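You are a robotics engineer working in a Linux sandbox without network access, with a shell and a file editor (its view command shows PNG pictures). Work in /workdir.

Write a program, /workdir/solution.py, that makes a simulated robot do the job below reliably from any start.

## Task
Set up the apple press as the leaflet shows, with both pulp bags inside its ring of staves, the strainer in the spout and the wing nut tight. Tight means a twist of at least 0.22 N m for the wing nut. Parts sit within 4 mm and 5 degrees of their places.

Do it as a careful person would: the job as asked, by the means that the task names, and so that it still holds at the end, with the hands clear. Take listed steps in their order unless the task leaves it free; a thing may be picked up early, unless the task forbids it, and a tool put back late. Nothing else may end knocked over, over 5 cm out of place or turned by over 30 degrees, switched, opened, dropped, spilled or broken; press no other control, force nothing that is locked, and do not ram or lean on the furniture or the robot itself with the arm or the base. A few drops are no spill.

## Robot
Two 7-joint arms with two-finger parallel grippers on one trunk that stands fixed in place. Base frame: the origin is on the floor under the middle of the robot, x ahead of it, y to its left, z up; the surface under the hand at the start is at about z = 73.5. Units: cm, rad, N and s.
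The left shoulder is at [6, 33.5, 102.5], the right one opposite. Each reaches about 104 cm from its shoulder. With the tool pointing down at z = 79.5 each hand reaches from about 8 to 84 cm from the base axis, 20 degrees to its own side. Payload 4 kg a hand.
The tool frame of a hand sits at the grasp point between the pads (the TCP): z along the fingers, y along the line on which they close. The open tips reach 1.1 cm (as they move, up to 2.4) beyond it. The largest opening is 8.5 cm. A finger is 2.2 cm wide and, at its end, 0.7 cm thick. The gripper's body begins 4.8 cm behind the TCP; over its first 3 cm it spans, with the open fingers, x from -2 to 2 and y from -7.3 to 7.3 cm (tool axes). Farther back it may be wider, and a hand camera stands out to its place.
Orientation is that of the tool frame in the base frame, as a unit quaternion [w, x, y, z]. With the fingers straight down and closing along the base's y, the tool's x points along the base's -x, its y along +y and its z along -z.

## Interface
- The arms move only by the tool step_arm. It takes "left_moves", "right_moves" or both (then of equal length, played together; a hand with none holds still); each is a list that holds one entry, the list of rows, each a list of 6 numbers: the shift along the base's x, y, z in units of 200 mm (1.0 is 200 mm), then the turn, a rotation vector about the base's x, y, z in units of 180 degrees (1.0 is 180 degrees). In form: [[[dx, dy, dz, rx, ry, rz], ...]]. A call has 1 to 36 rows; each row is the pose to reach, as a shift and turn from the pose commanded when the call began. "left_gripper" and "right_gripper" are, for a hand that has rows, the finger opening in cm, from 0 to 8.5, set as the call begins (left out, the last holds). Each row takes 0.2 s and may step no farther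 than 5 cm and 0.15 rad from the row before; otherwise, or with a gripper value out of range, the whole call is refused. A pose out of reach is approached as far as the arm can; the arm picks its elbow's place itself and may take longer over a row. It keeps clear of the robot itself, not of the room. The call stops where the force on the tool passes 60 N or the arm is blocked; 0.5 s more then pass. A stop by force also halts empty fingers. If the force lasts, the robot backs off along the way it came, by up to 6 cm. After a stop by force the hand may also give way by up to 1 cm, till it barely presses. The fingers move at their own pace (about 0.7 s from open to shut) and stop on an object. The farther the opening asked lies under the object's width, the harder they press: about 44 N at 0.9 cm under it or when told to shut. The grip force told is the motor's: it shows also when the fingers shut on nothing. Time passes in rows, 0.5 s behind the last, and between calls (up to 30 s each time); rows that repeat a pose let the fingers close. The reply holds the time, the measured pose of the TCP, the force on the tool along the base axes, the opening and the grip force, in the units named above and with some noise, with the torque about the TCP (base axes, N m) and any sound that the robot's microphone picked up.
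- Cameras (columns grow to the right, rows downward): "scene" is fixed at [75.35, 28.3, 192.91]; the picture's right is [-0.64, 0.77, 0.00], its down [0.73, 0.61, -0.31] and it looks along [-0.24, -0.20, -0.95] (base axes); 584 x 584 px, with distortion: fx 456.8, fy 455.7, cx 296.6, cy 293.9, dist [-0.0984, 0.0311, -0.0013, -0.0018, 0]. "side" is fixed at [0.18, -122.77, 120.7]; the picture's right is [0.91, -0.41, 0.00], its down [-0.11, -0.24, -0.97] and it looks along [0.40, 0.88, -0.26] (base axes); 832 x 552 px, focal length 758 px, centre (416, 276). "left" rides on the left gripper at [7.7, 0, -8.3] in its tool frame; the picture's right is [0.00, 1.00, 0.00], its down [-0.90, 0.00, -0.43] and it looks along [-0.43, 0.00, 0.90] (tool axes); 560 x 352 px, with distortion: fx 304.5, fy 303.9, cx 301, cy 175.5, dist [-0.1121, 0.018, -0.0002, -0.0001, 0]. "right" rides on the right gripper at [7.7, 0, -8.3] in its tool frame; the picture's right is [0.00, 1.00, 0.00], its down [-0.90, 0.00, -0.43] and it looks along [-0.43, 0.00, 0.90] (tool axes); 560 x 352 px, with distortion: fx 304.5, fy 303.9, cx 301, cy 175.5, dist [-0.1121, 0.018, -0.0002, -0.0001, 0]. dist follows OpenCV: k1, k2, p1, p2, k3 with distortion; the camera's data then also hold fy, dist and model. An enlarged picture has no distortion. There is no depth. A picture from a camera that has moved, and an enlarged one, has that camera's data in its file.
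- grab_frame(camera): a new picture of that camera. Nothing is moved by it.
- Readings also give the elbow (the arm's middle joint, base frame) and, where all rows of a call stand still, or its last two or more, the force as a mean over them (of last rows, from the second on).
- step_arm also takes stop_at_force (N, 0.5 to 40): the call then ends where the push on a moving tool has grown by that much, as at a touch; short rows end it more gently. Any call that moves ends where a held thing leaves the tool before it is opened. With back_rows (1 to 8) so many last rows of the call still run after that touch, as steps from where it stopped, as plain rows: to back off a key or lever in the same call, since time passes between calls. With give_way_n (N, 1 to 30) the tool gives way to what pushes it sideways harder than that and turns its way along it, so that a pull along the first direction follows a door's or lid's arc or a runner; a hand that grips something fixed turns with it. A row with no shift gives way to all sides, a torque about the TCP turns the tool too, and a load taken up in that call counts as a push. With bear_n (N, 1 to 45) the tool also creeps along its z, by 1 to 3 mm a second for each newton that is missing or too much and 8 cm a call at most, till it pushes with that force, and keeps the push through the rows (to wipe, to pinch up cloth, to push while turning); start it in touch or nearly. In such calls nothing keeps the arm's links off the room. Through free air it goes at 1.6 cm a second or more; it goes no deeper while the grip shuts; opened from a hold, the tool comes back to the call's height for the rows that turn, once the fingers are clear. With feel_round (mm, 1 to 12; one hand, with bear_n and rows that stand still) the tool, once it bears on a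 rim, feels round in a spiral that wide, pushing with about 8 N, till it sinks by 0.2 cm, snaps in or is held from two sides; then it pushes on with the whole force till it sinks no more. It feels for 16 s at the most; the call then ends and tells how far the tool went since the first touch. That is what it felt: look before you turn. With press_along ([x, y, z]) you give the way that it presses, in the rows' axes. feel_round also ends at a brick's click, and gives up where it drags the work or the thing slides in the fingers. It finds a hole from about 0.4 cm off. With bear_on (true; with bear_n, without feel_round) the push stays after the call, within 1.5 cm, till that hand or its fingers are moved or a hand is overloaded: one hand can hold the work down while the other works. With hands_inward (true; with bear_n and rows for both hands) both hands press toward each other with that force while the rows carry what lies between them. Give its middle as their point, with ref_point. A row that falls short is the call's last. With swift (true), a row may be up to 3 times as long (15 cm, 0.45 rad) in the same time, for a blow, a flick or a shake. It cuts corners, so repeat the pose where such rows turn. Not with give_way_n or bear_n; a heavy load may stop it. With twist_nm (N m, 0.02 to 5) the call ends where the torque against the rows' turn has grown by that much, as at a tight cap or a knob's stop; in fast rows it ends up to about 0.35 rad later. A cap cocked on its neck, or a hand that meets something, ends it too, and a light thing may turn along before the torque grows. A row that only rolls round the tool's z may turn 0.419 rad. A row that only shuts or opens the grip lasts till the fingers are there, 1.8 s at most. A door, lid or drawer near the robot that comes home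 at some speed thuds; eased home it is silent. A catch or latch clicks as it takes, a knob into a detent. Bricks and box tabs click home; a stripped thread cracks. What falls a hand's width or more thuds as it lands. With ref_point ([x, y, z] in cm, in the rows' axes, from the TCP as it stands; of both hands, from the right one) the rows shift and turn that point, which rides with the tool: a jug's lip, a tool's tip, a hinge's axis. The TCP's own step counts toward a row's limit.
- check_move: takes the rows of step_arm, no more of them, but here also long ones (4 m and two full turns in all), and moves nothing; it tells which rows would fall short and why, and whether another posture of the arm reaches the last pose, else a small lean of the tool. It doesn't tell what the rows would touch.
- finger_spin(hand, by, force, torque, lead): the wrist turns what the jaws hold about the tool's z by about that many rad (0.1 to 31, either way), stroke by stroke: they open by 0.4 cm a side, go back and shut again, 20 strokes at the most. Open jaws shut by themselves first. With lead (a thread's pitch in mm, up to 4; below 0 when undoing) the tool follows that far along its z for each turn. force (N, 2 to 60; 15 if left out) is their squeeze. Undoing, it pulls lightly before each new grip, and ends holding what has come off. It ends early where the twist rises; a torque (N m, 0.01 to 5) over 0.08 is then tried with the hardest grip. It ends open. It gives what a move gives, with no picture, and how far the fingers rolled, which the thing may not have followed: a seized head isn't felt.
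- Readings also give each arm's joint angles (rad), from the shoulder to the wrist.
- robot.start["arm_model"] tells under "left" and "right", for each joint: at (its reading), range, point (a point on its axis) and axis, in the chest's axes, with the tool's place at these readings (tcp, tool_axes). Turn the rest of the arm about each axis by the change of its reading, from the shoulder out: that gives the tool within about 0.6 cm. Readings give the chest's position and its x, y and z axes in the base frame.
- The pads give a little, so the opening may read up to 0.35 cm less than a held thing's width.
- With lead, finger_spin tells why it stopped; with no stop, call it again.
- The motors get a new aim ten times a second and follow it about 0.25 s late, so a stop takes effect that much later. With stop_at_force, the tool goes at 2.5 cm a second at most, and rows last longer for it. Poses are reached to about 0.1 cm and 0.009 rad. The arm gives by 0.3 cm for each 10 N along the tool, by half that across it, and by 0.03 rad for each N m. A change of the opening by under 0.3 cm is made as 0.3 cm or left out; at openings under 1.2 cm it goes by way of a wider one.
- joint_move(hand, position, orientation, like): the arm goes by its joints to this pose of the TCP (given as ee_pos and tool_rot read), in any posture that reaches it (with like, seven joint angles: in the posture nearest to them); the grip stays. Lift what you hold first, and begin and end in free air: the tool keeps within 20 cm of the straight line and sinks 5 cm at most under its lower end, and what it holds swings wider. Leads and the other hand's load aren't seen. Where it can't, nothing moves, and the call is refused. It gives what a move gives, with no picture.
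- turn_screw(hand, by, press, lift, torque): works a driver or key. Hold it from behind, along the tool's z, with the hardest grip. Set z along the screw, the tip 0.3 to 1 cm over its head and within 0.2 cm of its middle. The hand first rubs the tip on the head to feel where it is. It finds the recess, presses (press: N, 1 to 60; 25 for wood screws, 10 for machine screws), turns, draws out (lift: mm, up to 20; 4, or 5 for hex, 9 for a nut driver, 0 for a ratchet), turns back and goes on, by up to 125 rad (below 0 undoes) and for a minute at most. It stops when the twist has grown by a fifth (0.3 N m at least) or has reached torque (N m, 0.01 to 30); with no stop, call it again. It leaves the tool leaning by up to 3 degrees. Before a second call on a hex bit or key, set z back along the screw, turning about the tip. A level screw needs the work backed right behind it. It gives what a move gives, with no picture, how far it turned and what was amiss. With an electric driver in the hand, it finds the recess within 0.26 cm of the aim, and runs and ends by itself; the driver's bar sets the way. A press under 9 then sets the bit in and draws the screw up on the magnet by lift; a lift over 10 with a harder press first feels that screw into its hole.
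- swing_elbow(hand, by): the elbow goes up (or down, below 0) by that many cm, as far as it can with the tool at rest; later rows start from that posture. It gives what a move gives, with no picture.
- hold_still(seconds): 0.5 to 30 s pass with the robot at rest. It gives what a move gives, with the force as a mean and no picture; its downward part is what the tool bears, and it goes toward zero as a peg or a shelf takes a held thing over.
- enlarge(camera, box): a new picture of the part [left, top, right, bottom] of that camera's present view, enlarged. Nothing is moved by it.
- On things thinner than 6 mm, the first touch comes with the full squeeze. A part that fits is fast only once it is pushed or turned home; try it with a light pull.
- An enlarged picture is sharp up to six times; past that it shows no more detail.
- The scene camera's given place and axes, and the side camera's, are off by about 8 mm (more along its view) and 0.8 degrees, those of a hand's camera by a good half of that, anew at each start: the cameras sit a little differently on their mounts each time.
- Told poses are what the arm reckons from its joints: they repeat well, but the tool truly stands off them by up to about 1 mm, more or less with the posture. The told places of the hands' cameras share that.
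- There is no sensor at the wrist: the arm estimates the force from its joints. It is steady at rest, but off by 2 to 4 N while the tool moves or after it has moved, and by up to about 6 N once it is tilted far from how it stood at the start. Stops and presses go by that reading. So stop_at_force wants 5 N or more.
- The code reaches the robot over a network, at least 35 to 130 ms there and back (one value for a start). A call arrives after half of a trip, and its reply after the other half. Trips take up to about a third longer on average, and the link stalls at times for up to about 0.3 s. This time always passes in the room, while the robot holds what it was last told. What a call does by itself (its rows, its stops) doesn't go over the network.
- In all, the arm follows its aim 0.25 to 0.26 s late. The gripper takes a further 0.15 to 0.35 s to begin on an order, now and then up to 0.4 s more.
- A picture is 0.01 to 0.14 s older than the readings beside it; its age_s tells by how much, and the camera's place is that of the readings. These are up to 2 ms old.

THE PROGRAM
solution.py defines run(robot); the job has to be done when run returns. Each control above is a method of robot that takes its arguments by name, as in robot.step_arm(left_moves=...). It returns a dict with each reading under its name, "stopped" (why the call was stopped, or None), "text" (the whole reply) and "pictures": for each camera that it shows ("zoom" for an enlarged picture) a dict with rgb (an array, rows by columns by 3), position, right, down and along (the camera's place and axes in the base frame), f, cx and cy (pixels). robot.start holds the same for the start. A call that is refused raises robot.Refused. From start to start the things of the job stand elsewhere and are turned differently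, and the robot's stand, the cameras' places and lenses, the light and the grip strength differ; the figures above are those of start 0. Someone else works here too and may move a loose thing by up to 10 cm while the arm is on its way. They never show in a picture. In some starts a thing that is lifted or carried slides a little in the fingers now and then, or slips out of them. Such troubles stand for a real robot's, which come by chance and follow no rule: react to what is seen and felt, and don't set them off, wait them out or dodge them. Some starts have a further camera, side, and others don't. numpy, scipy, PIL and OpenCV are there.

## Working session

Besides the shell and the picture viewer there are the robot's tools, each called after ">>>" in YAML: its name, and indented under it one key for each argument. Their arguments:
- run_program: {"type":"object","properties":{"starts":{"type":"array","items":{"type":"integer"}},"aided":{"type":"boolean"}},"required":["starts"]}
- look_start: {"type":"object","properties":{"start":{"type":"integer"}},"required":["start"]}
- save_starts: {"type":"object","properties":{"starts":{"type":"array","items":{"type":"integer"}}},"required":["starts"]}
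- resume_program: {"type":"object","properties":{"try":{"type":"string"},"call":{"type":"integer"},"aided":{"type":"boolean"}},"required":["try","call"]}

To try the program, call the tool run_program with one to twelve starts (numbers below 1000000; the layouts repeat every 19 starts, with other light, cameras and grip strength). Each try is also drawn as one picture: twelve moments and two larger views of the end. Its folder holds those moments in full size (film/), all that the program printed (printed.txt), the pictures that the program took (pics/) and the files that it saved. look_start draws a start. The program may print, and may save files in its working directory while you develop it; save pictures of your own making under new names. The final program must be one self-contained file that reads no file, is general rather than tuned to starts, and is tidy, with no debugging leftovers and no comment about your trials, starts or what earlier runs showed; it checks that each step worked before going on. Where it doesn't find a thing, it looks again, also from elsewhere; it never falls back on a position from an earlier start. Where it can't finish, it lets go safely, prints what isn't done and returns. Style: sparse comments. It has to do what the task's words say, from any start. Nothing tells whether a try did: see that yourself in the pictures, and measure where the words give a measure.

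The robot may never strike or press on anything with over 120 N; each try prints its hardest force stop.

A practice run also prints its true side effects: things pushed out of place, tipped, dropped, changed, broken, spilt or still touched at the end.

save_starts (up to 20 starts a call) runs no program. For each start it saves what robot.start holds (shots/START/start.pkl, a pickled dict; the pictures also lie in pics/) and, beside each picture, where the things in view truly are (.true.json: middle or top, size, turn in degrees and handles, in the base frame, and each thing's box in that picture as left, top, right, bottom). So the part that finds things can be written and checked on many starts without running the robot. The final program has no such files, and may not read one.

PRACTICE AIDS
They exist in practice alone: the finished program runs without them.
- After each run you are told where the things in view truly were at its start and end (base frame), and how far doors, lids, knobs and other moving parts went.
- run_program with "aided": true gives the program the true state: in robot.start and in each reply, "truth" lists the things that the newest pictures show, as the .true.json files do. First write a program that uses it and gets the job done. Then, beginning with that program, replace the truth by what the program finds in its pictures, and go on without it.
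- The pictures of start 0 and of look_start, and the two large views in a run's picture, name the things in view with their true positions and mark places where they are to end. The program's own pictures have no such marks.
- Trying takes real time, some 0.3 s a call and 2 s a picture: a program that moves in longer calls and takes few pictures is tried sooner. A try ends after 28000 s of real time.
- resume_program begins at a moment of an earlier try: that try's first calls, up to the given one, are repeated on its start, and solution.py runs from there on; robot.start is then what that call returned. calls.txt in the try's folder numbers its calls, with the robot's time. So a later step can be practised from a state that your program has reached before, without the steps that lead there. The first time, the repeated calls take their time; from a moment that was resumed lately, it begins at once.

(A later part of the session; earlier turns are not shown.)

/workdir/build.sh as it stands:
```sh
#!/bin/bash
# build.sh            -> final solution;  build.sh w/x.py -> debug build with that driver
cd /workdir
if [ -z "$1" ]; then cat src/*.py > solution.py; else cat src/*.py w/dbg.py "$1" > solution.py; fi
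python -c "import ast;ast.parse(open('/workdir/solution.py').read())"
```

>>> run_program:
  starts: [163,164,166,169,171,173,174,157]

```text
start 163: the program ran to its end; ended at 710 s after 253 calls; force stops 0; side effects: none; picture: runs/051_start163/film.png
truly, at the start (base frame, cm): apple press pan middle [63.1, 8.7, 83.4], turned 92.0 degrees; beech stave middle [70.6, 33.1, 79.6], turned -19.0 degrees; beech stave middle [75.7, 31.3, 79.6], turned -19.0 degrees; beech stave middle [80.8, 29.6, 79.6], turned -19.0 degrees; beech stave middle [68.9, 28.1, 79.6], turned -19.0 degrees; beech stave middle [74.1, 26.4, 79.6], turned -19.0 degrees; beech stave middle [79.2, 24.6, 79.6], turned -19.0 degrees; beech stave middle [62.1, -8.6, 79.6], turned -10.0 degrees; beech stave middle [67.4, -9.6, 79.6], turned -10.0 degrees; beech stave middle [72.7, -10.5, 79.6], turned -10.0 degrees; beech stave middle [61.2, -13.8, 79.6], turned -10.0 degrees; beech stave middle [66.5, -14.7, 79.6], turned -10.0 degrees; beech stave middle [71.8, -15.6, 79.6], turned -10.0 degrees; apple pulp bag middle [76.3, 49.8, 76.5], turned 163.0 degrees; apple pulp bag middle [55.1, 44.7, 76.5], turned -8.0 degrees; spout strainer middle [46.2, 28.6, 75.8], turned -93.0 degrees
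truly, at the end (base frame, cm): apple press pan middle [63.1, 8.7, 83.4], turned 92.0 degrees; beech stave middle [70.6, 33.1, 79.6], turned -19.0 degrees; beech stave middle [75.7, 31.3, 79.6], turned -19.0 degrees; beech stave middle [80.8, 29.6, 79.6], turned -19.0 degrees; beech stave middle [68.9, 28.1, 79.6], turned -19.0 degrees; beech stave middle [74.1, 26.4, 79.6], turned -19.0 degrees; beech stave middle [79.2, 24.6, 79.6], turned -19.0 degrees; beech stave middle [62.1, -8.6, 79.6], turned -10.0 degrees; beech stave middle [67.4, -9.6, 79.6], turned -10.0 degrees; beech stave middle [72.7, -10.5, 79.6], turned -10.0 degrees; beech stave middle [61.2, -13.8, 79.6], turned -10.0 degrees; beech stave middle [66.5, -14.7, 79.6], turned -10.0 degrees; beech stave middle [71.8, -15.6, 79.6], turned -10.0 degrees; apple pulp bag middle [62.0, 11.6, 81.5], turned 91.0 degrees; apple pulp bag middle [62.2, 5.8, 81.5], turned -86.0 degrees; spout strainer middle [73.9, 9.0, 80.4], turned 92.0 degrees
[137] Trouble the pulp bag slipped out of the fingers
[195] Trouble the pulp bag slipped out of the fingers
m3.0/0.80 m4.7/0.95 p6.3/32.36 m-7.8/4.07 m1.0/0.47 p-36.9/79.84 p-1.4/0.50 Om1.1/0.49!

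start 164: the program ran to its end; ended at 471 s after 196 calls; force stops 0; side effects: none; picture: runs/051_start164/film.png
truly, at the start (base frame, cm): apple press pan middle [55.9, -0.7, 83.4], turned -82.0 degrees; beech stave middle [53.1, 23.9, 79.6], turned -11.0 degrees; beech stave middle [58.4, 22.9, 79.6], turned -11.0 degrees; beech stave middle [63.7, 21.8, 79.6], turned -11.0 degrees; beech stave middle [52.1, 18.8, 79.6], turned -11.0 degrees; beech stave middle [57.4, 17.8, 79.6], turned -11.0 degrees; beech stave middle [62.7, 16.7, 79.6], turned -11.0 degrees; beech stave middle [49.5, -18.2, 79.6], turned 3.0 degrees; beech stave middle [54.9, -17.9, 79.6], turned 3.0 degrees; beech stave middle [60.2, -17.6, 79.6], turned 3.0 degrees; beech stave middle [49.7, -23.4, 79.6], turned 3.0 degrees; beech stave middle [55.1, -23.1, 79.6], turned 3.0 degrees; beech stave middle [60.5, -22.8, 79.6], turned 3.0 degrees; apple pulp bag middle [42.0, 32.4, 76.5], turned -152.0 degrees; apple pulp bag middle [39.9, 51.1, 76.5], turned 66.0 degrees; spout strainer middle [39.2, 22.3, 75.8], turned -92.0 degrees
truly, at the end (base frame, cm): apple press pan middle [55.9, -0.7, 83.4], turned -82.0 degrees; beech stave middle [53.1, 23.9, 79.6], turned -11.0 degrees; beech stave middle [58.4, 22.9, 79.6], turned -11.0 degrees; beech stave middle [63.7, 21.8, 79.6], turned -11.0 degrees; beech stave middle [52.1, 18.8, 79.6], turned -11.0 degrees; beech stave middle [57.4, 17.8, 79.6], turned -11.0 degrees; beech stave middle [62.7, 16.7, 79.6], turned -11.0 degrees; beech stave middle [49.5, -18.2, 79.6], turned 3.0 degrees; beech stave middle [54.9, -17.9, 79.6], turned 3.0 degrees; beech stave middle [60.2, -17.6, 79.6], turned 3.0 degrees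; beech stave middle [49.7, -23.4, 79.6], turned 3.0 degrees; beech stave middle [55.1, -23.1, 79.6], turned 3.0 degrees; beech stave middle [60.5, -22.8, 79.6], turned 3.0 degrees; apple pulp bag middle [56.9, 2.3, 81.5], turned 97.0 degrees; apple pulp bag middle [57.5, -3.4, 81.5], turned -82.0 degrees; spout strainer middle [45.2, -2.2, 80.4], turned 98.0 degrees
m5.0/0.99 m1.8/0.56 p-0.0/0.37 Om3.4/0.76! m-0.1/0.30 Op-0.6/0.38

start 166: the program ran to its end; ended at 461 s after 178 calls; force stops 0; side effects: none; picture: runs/051_start166/film.png
truly, at the start (base frame, cm): apple press pan middle [49.6, 13.1, 83.4], turned -97.0 degrees; beech stave middle [43.7, 35.7, 79.6], turned 4.0 degrees; beech stave middle [49.1, 36.1, 79.6], turned 4.0 degrees; beech stave middle [54.5, 36.4, 79.6], turned 4.0 degrees; beech stave middle [44.1, 30.5, 79.6], turned 4.0 degrees; beech stave middle [49.5, 30.9, 79.6], turned 4.0 degrees; beech stave middle [54.9, 31.2, 79.6], turned 4.0 degrees; beech stave middle [45.1, -2.9, 79.6], turned 0.0 degrees; beech stave middle [50.5, -2.9, 79.6], turned 0.0 degrees; beech stave middle [55.9, -2.9, 79.6], turned 0.0 degrees; beech stave middle [45.1, -8.1, 79.6], turned 0.0 degrees; beech stave middle [50.5, -8.1, 79.6], turned 0.0 degrees; beech stave middle [55.9, -8.1, 79.6], turned 0.0 degrees; apple pulp bag middle [33.8, 48.4, 76.5], turned -33.0 degrees; apple pulp bag middle [49.6, 47.5, 76.5], turned 75.0 degrees; spout strainer middle [33.0, 34.5, 75.8], turned -93.0 degrees
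truly, at the end (base frame, cm): apple press pan middle [49.6, 13.1, 83.4], turned -97.0 degrees; beech stave middle [43.7, 35.7, 79.6], turned 4.0 degrees; beech stave middle [49.1, 36.1, 79.6], turned 4.0 degrees; beech stave middle [54.5, 36.4, 79.6], turned 4.0 degrees; beech stave middle [44.1, 30.5, 79.6], turned 4.0 degrees; beech stave middle [49.5, 30.9, 79.6], turned 4.0 degrees; beech stave middle [54.9, 31.2, 79.6], turned 4.0 degrees; beech stave middle [45.1, -2.9, 79.6], turned 0.0 degrees; beech stave middle [50.5, -2.9, 79.6], turned 0.0 degrees; beech stave middle [55.9, -2.9, 79.6], turned 0.0 degrees; beech stave middle [45.1, -8.1, 79.6], turned 0.0 degrees; beech stave middle [50.5, -8.1, 79.6], turned 0.0 degrees; beech stave middle [55.9, -8.1, 79.6], turned 0.0 degrees; apple pulp bag middle [51.1, 15.8, 81.5], turned 81.0 degrees; apple pulp bag middle [50.4, 10.1, 81.5], turned -95.0 degrees; spout strainer middle [39.0, 14.5, 80.4], turned -97.0 degrees
[112] Trouble the pulp bag has been moved
m0.3/0.52 p-109.3/77.55 p-1.9/0.38 Om1.1/0.44! m1.6/0.33 Op-1.7/0.33

start 169: the program ran to its end; ended at 435 s after 174 calls; force stops 0; side effects: none; picture: runs/051_start169/film.png
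truly, at the start (base frame, cm): apple press pan middle [60.6, 16.3, 83.4], turned 89.0 degrees; beech stave middle [54.4, 40.6, 79.6], turned -7.0 degrees; beech stave middle [59.8, 39.9, 79.6], turned -7.0 degrees; beech stave middle [65.1, 39.3, 79.6], turned -7.0 degrees; beech stave middle [53.8, 35.4, 79.6], turned -7.0 degrees; beech stave middle [59.1, 34.8, 79.6], turned -7.0 degrees; beech stave middle [64.5, 34.1, 79.6], turned -7.0 degrees; beech stave middle [52.1, -6.0, 79.6], turned 15.0 degrees; beech stave middle [57.3, -4.6, 79.6], turned 15.0 degrees; beech stave middle [62.5, -3.2, 79.6], turned 15.0 degrees; beech stave middle [53.5, -11.0, 79.6], turned 15.0 degrees; beech stave middle [58.7, -9.6, 79.6], turned 15.0 degrees; beech stave middle [63.9, -8.2, 79.6], turned 15.0 degrees; apple pulp bag middle [49.7, 49.3, 76.5], turned 107.0 degrees; apple pulp bag middle [45.9, 63.4, 76.5], turned 63.0 degrees; spout strainer middle [42.5, 32.1, 75.8], turned -93.0 degrees
truly, at the end (base frame, cm): apple press pan middle [60.6, 16.3, 83.4], turned 89.0 degrees; beech stave middle [54.4, 40.6, 79.6], turned -7.0 degrees; beech stave middle [59.8, 39.9, 79.6], turned -7.0 degrees; beech stave middle [65.1, 39.3, 79.6], turned -7.0 degrees; beech stave middle [53.8, 35.4, 79.6], turned -7.0 degrees; beech stave middle [59.1, 34.8, 79.6], turned -7.0 degrees; beech stave middle [64.5, 34.1, 79.6], turned -7.0 degrees; beech stave middle [52.1, -6.0, 79.6], turned 15.0 degrees; beech stave middle [57.3, -4.6, 79.6], turned 15.0 degrees; beech stave middle [62.5, -3.2, 79.6], turned 15.0 degrees; beech stave middle [53.5, -11.0, 79.6], turned 15.0 degrees; beech stave middle [58.7, -9.6, 79.6], turned 15.0 degrees; beech stave middle [63.9, -8.2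, 79.6], turned 15.0 degrees; apple pulp bag middle [59.5, 19.2, 81.5], turned 89.0 degrees; apple pulp bag middle [59.6, 13.4, 81.5], turned -90.0 degrees; spout strainer middle [71.4, 16.0, 80.4], turned -91.0 degrees
m-5.1/1.02 m0.6/0.33 p0.1/0.20 Om0.9/0.36! m0.6/0.50 Op0.2/0.20

start 171: the program ran to its end; ended at 519 s after 201 calls; force stops 0; side effects: none; picture: runs/051_start171/film.png
truly, at the start (base frame, cm): apple press pan middle [54.5, 2.1, 83.4], turned -90.0 degrees; beech stave middle [46.2, 31.7, 79.6], turned 6.0 degrees; beech stave middle [51.5, 32.3, 79.6], turned 6.0 degrees; beech stave middle [56.9, 32.9, 79.6], turned 6.0 degrees; beech stave middle [46.8, 26.5, 79.6], turned 6.0 degrees; beech stave middle [52.1, 27.1, 79.6], turned 6.0 degrees; beech stave middle [57.5, 27.7, 79.6], turned 6.0 degrees; beech stave middle [34.9, -14.0, 79.6], turned 1.0 degrees; beech stave middle [40.3, -13.9, 79.6], turned 1.0 degrees; beech stave middle [45.7, -13.8, 79.6], turned 1.0 degrees; beech stave middle [35.0, -19.2, 79.6], turned 1.0 degrees; beech stave middle [40.4, -19.1, 79.6], turned 1.0 degrees; beech stave middle [45.8, -19.0, 79.6], turned 1.0 degrees; apple pulp bag middle [34.2, 8.1, 76.5], turned 154.0 degrees; apple pulp bag middle [33.6, 53.8, 76.5], turned 16.0 degrees; spout strainer middle [34.6, 27.8, 75.8], turned -95.0 degrees
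truly, at the end (base frame, cm): apple press pan middle [54.5, 2.1, 83.4], turned -90.0 degrees; beech stave middle [46.2, 31.7, 79.6], turned 6.0 degrees; beech stave middle [51.5, 32.3, 79.6], turned 6.0 degrees; beech stave middle [56.9, 32.9, 79.6], turned 6.0 degrees; beech stave middle [46.8, 26.5, 79.6], turned 6.0 degrees; beech stave middle [52.1, 27.1, 79.6], turned 6.0 degrees; beech stave middle [57.5, 27.7, 79.6], turned 6.0 degrees; beech stave middle [34.9, -14.0, 79.6], turned 1.0 degrees; beech stave middle [40.3, -13.9, 79.6], turned 1.0 degrees; beech stave middle [45.7, -13.8, 79.6], turned 1.0 degrees; beech stave middle [35.0, -19.2, 79.6], turned 1.0 degrees; beech stave middle [40.4, -19.1, 79.6], turned 1.0 degrees; beech stave middle [45.8, -19.0, 79.6], turned 1.0 degrees; apple pulp bag middle [55.7, -0.7, 81.5], turned -92.0 degrees; apple pulp bag middle [55.7, 5.1, 81.5], turned 90.0 degrees; spout strainer middle [43.7, 2.2, 80.4], turned 90.0 degrees
[114] Trouble the pulp bag has been moved
m3.9/0.77 p-46.7/128.23 p-0.9/0.48 Om3.5/0.79! m-1.6/0.33 Op-0.1/0.42

start 173: the program ran to its end; ended at 338 s after 128 calls; force stops 0; side effects: none; picture: runs/051_start173/film.png
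truly, at the start (base frame, cm): apple press pan middle [53.0, 4.7, 83.4], turned -97.0 degrees; beech stave middle [49.4, 26.2, 79.6], turned -1.0 degrees; beech stave middle [54.8, 26.0, 79.6], turned -1.0 degrees; beech stave middle [60.2, 25.9, 79.6], turned -1.0 degrees; beech stave middle [49.3, 21.0, 79.6], turned -1.0 degrees; beech stave middle [54.7, 20.8, 79.6], turned -1.0 degrees; beech stave middle [60.1, 20.7, 79.6], turned -1.0 degrees; beech stave middle [38.8, -12.5, 79.6], turned 2.0 degrees; beech stave middle [44.2, -12.3, 79.6], turned 2.0 degrees; beech stave middle [49.6, -12.2, 79.6], turned 2.0 degrees; beech stave middle [39.0, -17.7, 79.6], turned 2.0 degrees; beech stave middle [44.4, -17.5, 79.6], turned 2.0 degrees; beech stave middle [49.8, -17.4, 79.6], turned 2.0 degrees; apple pulp bag middle [30.9, 35.7, 76.5], turned -60.0 degrees; apple pulp bag middle [44.6, 45.8, 76.5], turned 163.0 degrees; spout strainer middle [41.1, 28.3, 75.8], turned -93.0 degrees
truly, at the end (base frame, cm): apple press pan middle [53.1, 4.7, 83.4], turned -97.0 degrees; beech stave middle [49.4, 26.2, 79.6], turned -1.0 degrees; beech stave middle [54.8, 26.0, 79.6], turned -1.0 degrees; beech stave middle [60.2, 25.9, 79.6], turned -1.0 degrees; beech stave middle [49.3, 21.0, 79.6], turned -1.0 degrees; beech stave middle [54.7, 20.8, 79.6], turned -1.0 degrees; beech stave middle [60.1, 20.7, 79.6], turned -1.0 degrees; beech stave middle [38.8, -12.5, 79.6], turned 2.0 degrees; beech stave middle [44.2, -12.3, 79.6], turned 2.0 degrees; beech stave middle [49.6, -12.2, 79.6], turned 2.0 degrees; beech stave middle [39.0, -17.7, 79.6], turned 2.0 degrees; beech stave middle [44.4, -17.5, 79.6], turned 2.0 degrees; beech stave middle [49.8, -17.4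, 79.6], turned 2.0 degrees; apple pulp bag middle [54.6, 7.5, 81.5], turned 82.0 degrees; apple pulp bag middle [53.8, 1.8, 81.5], turned -96.0 degrees; spout strainer middle [42.3, 6.0, 80.4], turned 84.0 degrees
m-0.7/0.35 p-2.0/0.40 Om-0.6/0.25

start 174: the program ran to its end; ended at 357 s after 150 calls; force stops 0; side effects: none; picture: runs/051_start174/film.png
truly, at the start (base frame, cm): apple press pan middle [55.5, 10.6, 83.4], turned -94.0 degrees; beech stave middle [53.9, 32.7, 79.6], turned 12.0 degrees; beech stave middle [59.2, 33.9, 79.6], turned 12.0 degrees; beech stave middle [64.5, 35.0, 79.6], turned 12.0 degrees; beech stave middle [55.0, 27.6, 79.6], turned 12.0 degrees; beech stave middle [60.3, 28.8, 79.6], turned 12.0 degrees; beech stave middle [65.6, 30.0, 79.6], turned 12.0 degrees; beech stave middle [54.3, -6.6, 79.6], turned 7.0 degrees; beech stave middle [59.6, -6.0, 79.6], turned 7.0 degrees; beech stave middle [65.0, -5.3, 79.6], turned 7.0 degrees; beech stave middle [54.9, -11.8, 79.6], turned 7.0 degrees; beech stave middle [60.3, -11.1, 79.6], turned 7.0 degrees; beech stave middle [65.6, -10.5, 79.6], turned 7.0 degrees; apple pulp bag middle [65.9, 44.7, 76.5], turned 102.0 degrees; apple pulp bag middle [54.3, 46.6, 76.5], turned -47.0 degrees; spout strainer middle [43.1, 36.0, 75.8], turned -128.0 degrees
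truly, at the end (base frame, cm): apple press pan middle [55.5, 10.6, 83.4], turned -94.0 degrees; beech stave middle [53.9, 32.7, 79.6], turned 12.0 degrees; beech stave middle [59.2, 33.9, 79.6], turned 12.0 degrees; beech stave middle [64.5, 35.0, 79.6], turned 12.0 degrees; beech stave middle [55.0, 27.6, 79.6], turned 12.0 degrees; beech stave middle [60.3, 28.8, 79.6], turned 12.0 degrees; beech stave middle [65.6, 30.0, 79.6], turned 12.0 degrees; beech stave middle [54.3, -6.6, 79.6], turned 7.0 degrees; beech stave middle [59.6, -6.0, 79.6], turned 7.0 degrees; beech stave middle [65.0, -5.3, 79.6], turned 7.0 degrees; beech stave middle [54.9, -11.8, 79.6], turned 7.0 degrees; beech stave middle [60.3, -11.1, 79.6], turned 7.0 degrees; beech stave middle [65.6, -10.5, 79.6], turned 7.0 degrees; apple pulp bag middle [56.9, 13.3, 81.5], turned 87.0 degrees; apple pulp bag middle [56.3, 7.5, 81.5], turned -96.0 degrees; spout strainer middle [44.7, 11.3, 80.4], turned 86.0 degrees
m-1.3/0.53 p0.5/0.17 Om1.1/0.60! m-1.8/0.64 Op0.3/0.22

start 157: the program ran to its end; ended at 404 s after 160 calls; force stops 0; side effects: none; picture: runs/051_start157/film.png
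truly, at the start (base frame, cm): apple press pan middle [45.6, 14.6, 83.4], turned -176.0 degrees; beech stave middle [38.3, 38.7, 79.6], turned 4.0 degrees; beech stave middle [43.7, 39.1, 79.6], turned 4.0 degrees; beech stave middle [49.1, 39.5, 79.6], turned 4.0 degrees; beech stave middle [38.7, 33.5, 79.6], turned 4.0 degrees; beech stave middle [44.1, 33.9, 79.6], turned 4.0 degrees; beech stave middle [49.5, 34.3, 79.6], turned 4.0 degrees; beech stave middle [46.3, -3.0, 79.6], turned -5.0 degrees; beech stave middle [51.7, -3.5, 79.6], turned -5.0 degrees; beech stave middle [57.1, -4.0, 79.6], turned -5.0 degrees; beech stave middle [45.8, -8.2, 79.6], turned -5.0 degrees; beech stave middle [51.2, -8.7, 79.6], turned -5.0 degrees; beech stave middle [56.6, -9.2, 79.6], turned -5.0 degrees; apple pulp bag middle [27.4, 46.0, 76.5], turned -92.0 degrees; apple pulp bag middle [35.6, 67.0, 76.5], turned 75.0 degrees; spout strainer middle [29.1, 30.9, 75.8], turned -99.0 degrees
truly, at the end (base frame, cm): apple press pan middle [45.6, 14.6, 83.4], turned -176.0 degrees; beech stave middle [38.3, 38.7, 79.6], turned 4.0 degrees; beech stave middle [43.7, 39.1, 79.6], turned 4.0 degrees; beech stave middle [49.1, 39.5, 79.6], turned 4.0 degrees; beech stave middle [38.7, 33.5, 79.6], turned 4.0 degrees; beech stave middle [44.1, 33.9, 79.6], turned 4.0 degrees; beech stave middle [49.5, 34.3, 79.6], turned 4.0 degrees; beech stave middle [46.3, -3.0, 79.6], turned -5.0 degrees; beech stave middle [51.7, -3.5, 79.6], turned -5.0 degrees; beech stave middle [57.1, -4.0, 79.6], turned -5.0 degrees; beech stave middle [45.8, -8.2, 79.6], turned -5.0 degrees; beech stave middle [51.2, -8.7, 79.6], turned -5.0 degrees; beech stave middle [56.6, -9.2, 79.6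], turned -5.0 degrees; apple pulp bag middle [42.9, 13.1, 81.5], turned -177.0 degrees; apple pulp bag middle [48.7, 13.6, 81.5], turned 4.0 degrees; spout strainer middle [44.8, 25.3, 80.4], turned 4.0 degrees
p-0.9/0.48 m-0.8/0.16 Op0.7/0.58! p-0.4/0.37 Om-1.7/0.34
```

```bash
cd /workdir && ./build.sh && grep -nE "PLAN pulp|HOLD pulp|LOWERED pulp|PRINT|LOCATED|left the|gripper" runs/051_start163/log.txt | sed -n '5,60p' | cut -c1-215
```

```text
166:[89]   step l 2 {'left_gripper': 5.6} t242 [73.52  9.05 93.45] g 5.57 F [-1.7 -1.3  0.4] M [ 0.15 -0.18  0.  ] q [ 0.3  1.  -0.3  0.7  0.4  1.3 -0.5]  
171:[94]   step l 2 {'left_gripper': 2.4} t253 [54.8  41.89 79.83] g 3.95 F [ 0.4 -2.5  1.5] M [0.2  0.11 0.19] q [-0.2  0.8 -0.4  1.7  0.8  0.8 -2.1]  
183:[103] HOLD pulp bag pic 34 0.95 (dz0.07 x0.07 p2.6 y-0.9)
187:[105] LOWERED pulp bag short 0.16 offset [-0.03 -0.01  0.  ]
188:[106]   step l 2 {'left_gripper': 4.29} t282 [59.47  5.73 84.91] g 4.28 F [-0.4 -1.6  1.2] M [ 0.22 -0.06  0.06] q [ 0.3  0.8 -0.4  1.5  0.7  0.7 -1.1]  
202:[108] PLAN pulp bag left cost 2.8 w 3.9 g 29 table (59.60 5.51 84.82 y-175.0 t20.0) pull [0. 0.] -> pan (59.31 5.70 84.82 y-178.0 t20.0) slack 0
204:[110]   step l 2 {'left_gripper': 5.6} t291 [59.42  5.68 99.91] g 5.6 F [ 0.1 -1.5  0. ] M [ 0.21 -0.15 -0.03] q [ 0.3  0.6 -0.5  1.3  0.5  1.1 -0.9]  
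209:[115]   step l 2 {'left_gripper': 2.4} t307 [59.56  5.5  84.8 ] g 3.95 F [ 0.4 -0.9  1.5] M [0.13 0.23 0.1 ] q [ 0.4  0.8 -0.4  1.5  0.8  0.7  1.9]  
220:[123] HOLD pulp bag pic 38 0.69 (dz0.06 x-0.01 p2.7 y-1.9)
224:[125] LOWERED pulp bag short 0.12 offset [-0.04 -0.11  0.  ]
225:[126]   step l 2 {'left_gripper': 4.29} t334 [59.25  5.55 84.8 ] g 4.28 F [-0.1  0.1  0.4] M [ 0.12 -0.06  0.04] q [ 0.4  0.7 -0.3  1.6  0.8  0.6  1.9]  
239:[128] PLAN pulp bag left cost 1.8 w 3.9 g 41 table (59.46 5.24 84.82 y6.7 t20.0) pull [0. 0.] -> pan (59.31 5.70 84.82 y2.0 t20.0) slack 0
241:[130]   step l 2 {'left_gripper': 5.6} t342 [59.16  5.67 98.99] g 5.57 F [-0.6 -0.3  0.6] M [ 0.05 -0.09 -0.01] q [ 0.3  0.6 -0.5  1.4  0.6  1.   2.1]  
246:[135]   step l 2 {'left_gripper': 2.4} t359 [59.46  5.35 84.84] g 3.95 F [-0.9  1.4  1.6] M [-0.05  0.09  0.15] q [ 0.4  0.8 -0.4  1.5  0.7  0.7 -1.3]  
248:[137]   step l 13  t363 [59.5   5.33 98.04] g 2.35 F [-1.  -0.4  1. ] M [-0.03 -0.04  0.05] q [ 0.3  0.6 -0.5  1.4  0.6  1.1 -1.1] stopped in row 7 (left hand): the held thing left the tool; the commanded pose i
249:[137] PRINT Trouble the pulp bag slipped out of the fingers
252:[138]   step l 2 {'left_gripper': 8.5} t365 [59.5   5.34 98.04] g 8.51 F [-1.2 -0.5  1.3] M [-0.01 -0.04  0.06] q [ 0.3  0.6 -0.5  1.4  0.6  1.1 -1.1]  
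280:[154] LOCATED pulp bag (61.38 6.24 79.07 y-96.8 t18.7) [61.57  5.3  81.92] table
282:[154] PLAN pulp bag left cost 2.3 w 3.9 g 29 table (59.03 4.50 85.33 y168.7 t22.6) pull [0. 0.] -> pan (59.31 5.70 84.82 y-178.0 t20.0) slack 0
283:[155]   step l 2 {'left_gripper': 5.6} t430 [ 65.71  10.99 102.14] g 5.63 F [-0.6  0.5  1.8] M [-0.06 -0.05  0.03] q [ 0.1  0.8 -0.4  0.8  0.1  1.4 -0.8]  
289:[160]   step l 2 {'left_gripper': 2.4} t446 [59.04  4.52 85.41] g 4.0 F [0.3 0.4 1.7] M [0.42 0.1  0.21] q [ 0.5  0.9 -0.4  1.3  0.8  1.1  2.2]  
300:[168] HOLD pulp bag pic 51 0.75 (dz0.14 x0.00 p3.2 y-1.1)
307:[173] LOWERED pulp bag short 1.27 offset [-0.03 -0.13  0.  ]
315:[178] HOLD pulp bag pic 53 0.65 (dz0.02 x-0.02 p0.3 y-0.6)
322:[183] LOWERED pulp bag short 1.13 offset [-0.02 -0.13  0.  ]
323:[184]   step l 2 {'left_gripper': 4.35} t494 [59.34  5.6  85.85] g 4.37 F [ 0.7 -0.8  1.4] M [0.19 0.12 0.21] q [ 0.4  0.7 -0.3  1.6  0.8  0.6  1.9]  
337:[186] PLAN pulp bag left cost 1.9 w 3.9 g 5 table (75.50 47.16 79.82 y73.4 t20.0) pull [0. 0.] -> pan (59.11 11.40 84.82 y2.0 t20.0) slack 0
339:[188]   step l 2 {'left_gripper': 5.6} t501 [ 59.28   5.62 100.83] g 5.57 F [-2.  -0.9  1.7] M [ 0.15 -0.09 -0.14] q [ 0.3  0.5 -0.5  1.4  0.6  1.   2.1]  
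344:[193]   step l 2 {'left_gripper': 2.4} t518 [75.42 47.2  79.82] g 3.95 F [ 1.  -1.5  1.4] M [0.12 0.   0.22] q [-0.2  1.1 -0.2  0.9  0.6  1.1 -1.5]  
346:[195]   step l 6  t521 [67.99 42.9  87.43] g 2.35 F [ 1.1 -1.5  1.4] M [0.19 0.11 0.16] q [-0.1  0.8 -0.3  1.2  0.6  1.1 -1.6] stopped in row 5 (left hand): the held thing left the tool; the commanded pose is no
347:[195] PRINT Trouble the pulp bag slipped out of the fingers
350:[196]   step l 2 {'left_gripper': 8.5} t523 [68.   42.89 87.48] g 8.51 F [ 0.2 -1.1  0.3] M [ 0.08 -0.06  0.16] q [-0.1  0.8 -0.3  1.2  0.6  1.1 -1.6]  
375:[212] LOCATED pulp bag (61.84 41.25 75.50 y126.7 t90.0) [63.97 43.36 75.5 ] table
377:[212] PLAN pulp bag left cost 8.1 w 6.0 g 66 table (62.42 44.92 76.79 y134.8 t0.0) pull [0. 0.] -> air (46.80 -6.71 91.50 y180.0 t90.0) slack 0
378:[213]   step l 2 {'left_gripper': 7.4} t610 [63.06 54.87 93.63] g 7.45 F [-0.6  1.4 -0.5] M [-0.44 -0.25  0.13] q [-0.8  1.  -0.4  0.9 -0.4  1.5  1.3]  
383:[218]   step l 2 {'left_gripper': 4.5} t627 [62.37 44.92 76.82] g 6.05 F [-0.5 -1.3  0.4] M [ 0.04 -0.18  0.25] q [-0.4  0.9 -0.3  1.3  0.3  0.9 -2.4]  
394:[226] HOLD pulp bag pic 66 0.85 (dz0.00 x-0.00 p2.9 y-2.9)
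395:[226] PLAN pulp bag right cost 2.8 w 3.9 g 4 air (51.59 -8.00 94.88 y180.0 t12.0) pull [0. 0.] -> pan (59.30 11.40 84.88 y2.0 t12.0) slack 0
396:[227]   step r 2 {'right_gripper': 5.6} t644 [ 30.02 -54.   110.  ] g 5.63 F [-0.7  0.7 -1.1] M [-0.24 -0.18 -0.06] q [-1.9  0.4 -1.7  1.6  0.4  1.5  0.3]  
401:[232]   step r 2 {'right_gripper': 2.4} t657 [51.53 -7.93 94.97] g 3.95 F [-2.3  3.7  1. ] M [-0.33 -0.33  0.07] q [ 0.2  0.7 -0.5  1.2  0.2  1.4  2.5]  
402:[233]   step l 2 {'left_gripper': 6.8} t658 [46.78 -6.7  91.48] g 6.83 F [1.7 3.6 0.9] M [ 0.22 -0.16  0.1 ] q [-0.   1.1 -0.3  1.9 -1.7  1.3 -1.7]  
416:[244] HOLD pulp bag pic 69 0.87 (dz0.18 x0.06 p1.5 y2.4)
420:[246] LOWERED pulp bag short 0.25 offset [-0.01  0.01  0.  ]
421:[247]   step r 2 {'right_gripper': 4.35} t701 [59.4  11.46 84.93] g 4.37 F [-1.3  1.8 -1.7] M [-0.28 -0.17 -0.1 ] q [ 0.7  1.  -0.3  0.9  0.4  1.1 -0.9]  
435:[251]   step r 2 {'right_gripper': 8.5} t708 [59.37 11.46 97.41] g 8.51 F [ 0.2  1.4 -1.2] M [-0.28 -0.03 -0.11] q [ 0.7  0.9 -0.3  0.7  0.4  1.4 -0.8]  
```

```bash
cd /workdir && cp -r src src_v12 && cmp <(cat src/*.py) solution.py && grep -nE "open\(|pickle|imwrite|truth|log\(\"|import " solution.py; python -m pyflakes solution.py 2>&1 | head; wc -l solution.py
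```

```text
2:import collections
3:import contextlib
4:import copy
5:import functools
6:import itertools
8:import cv2
9:import numpy as np
10:from scipy.spatial import ConvexHull
11:from scipy.spatial.transform import Rotation
python3.13: No module named pyflakes
1994 solution.py
```

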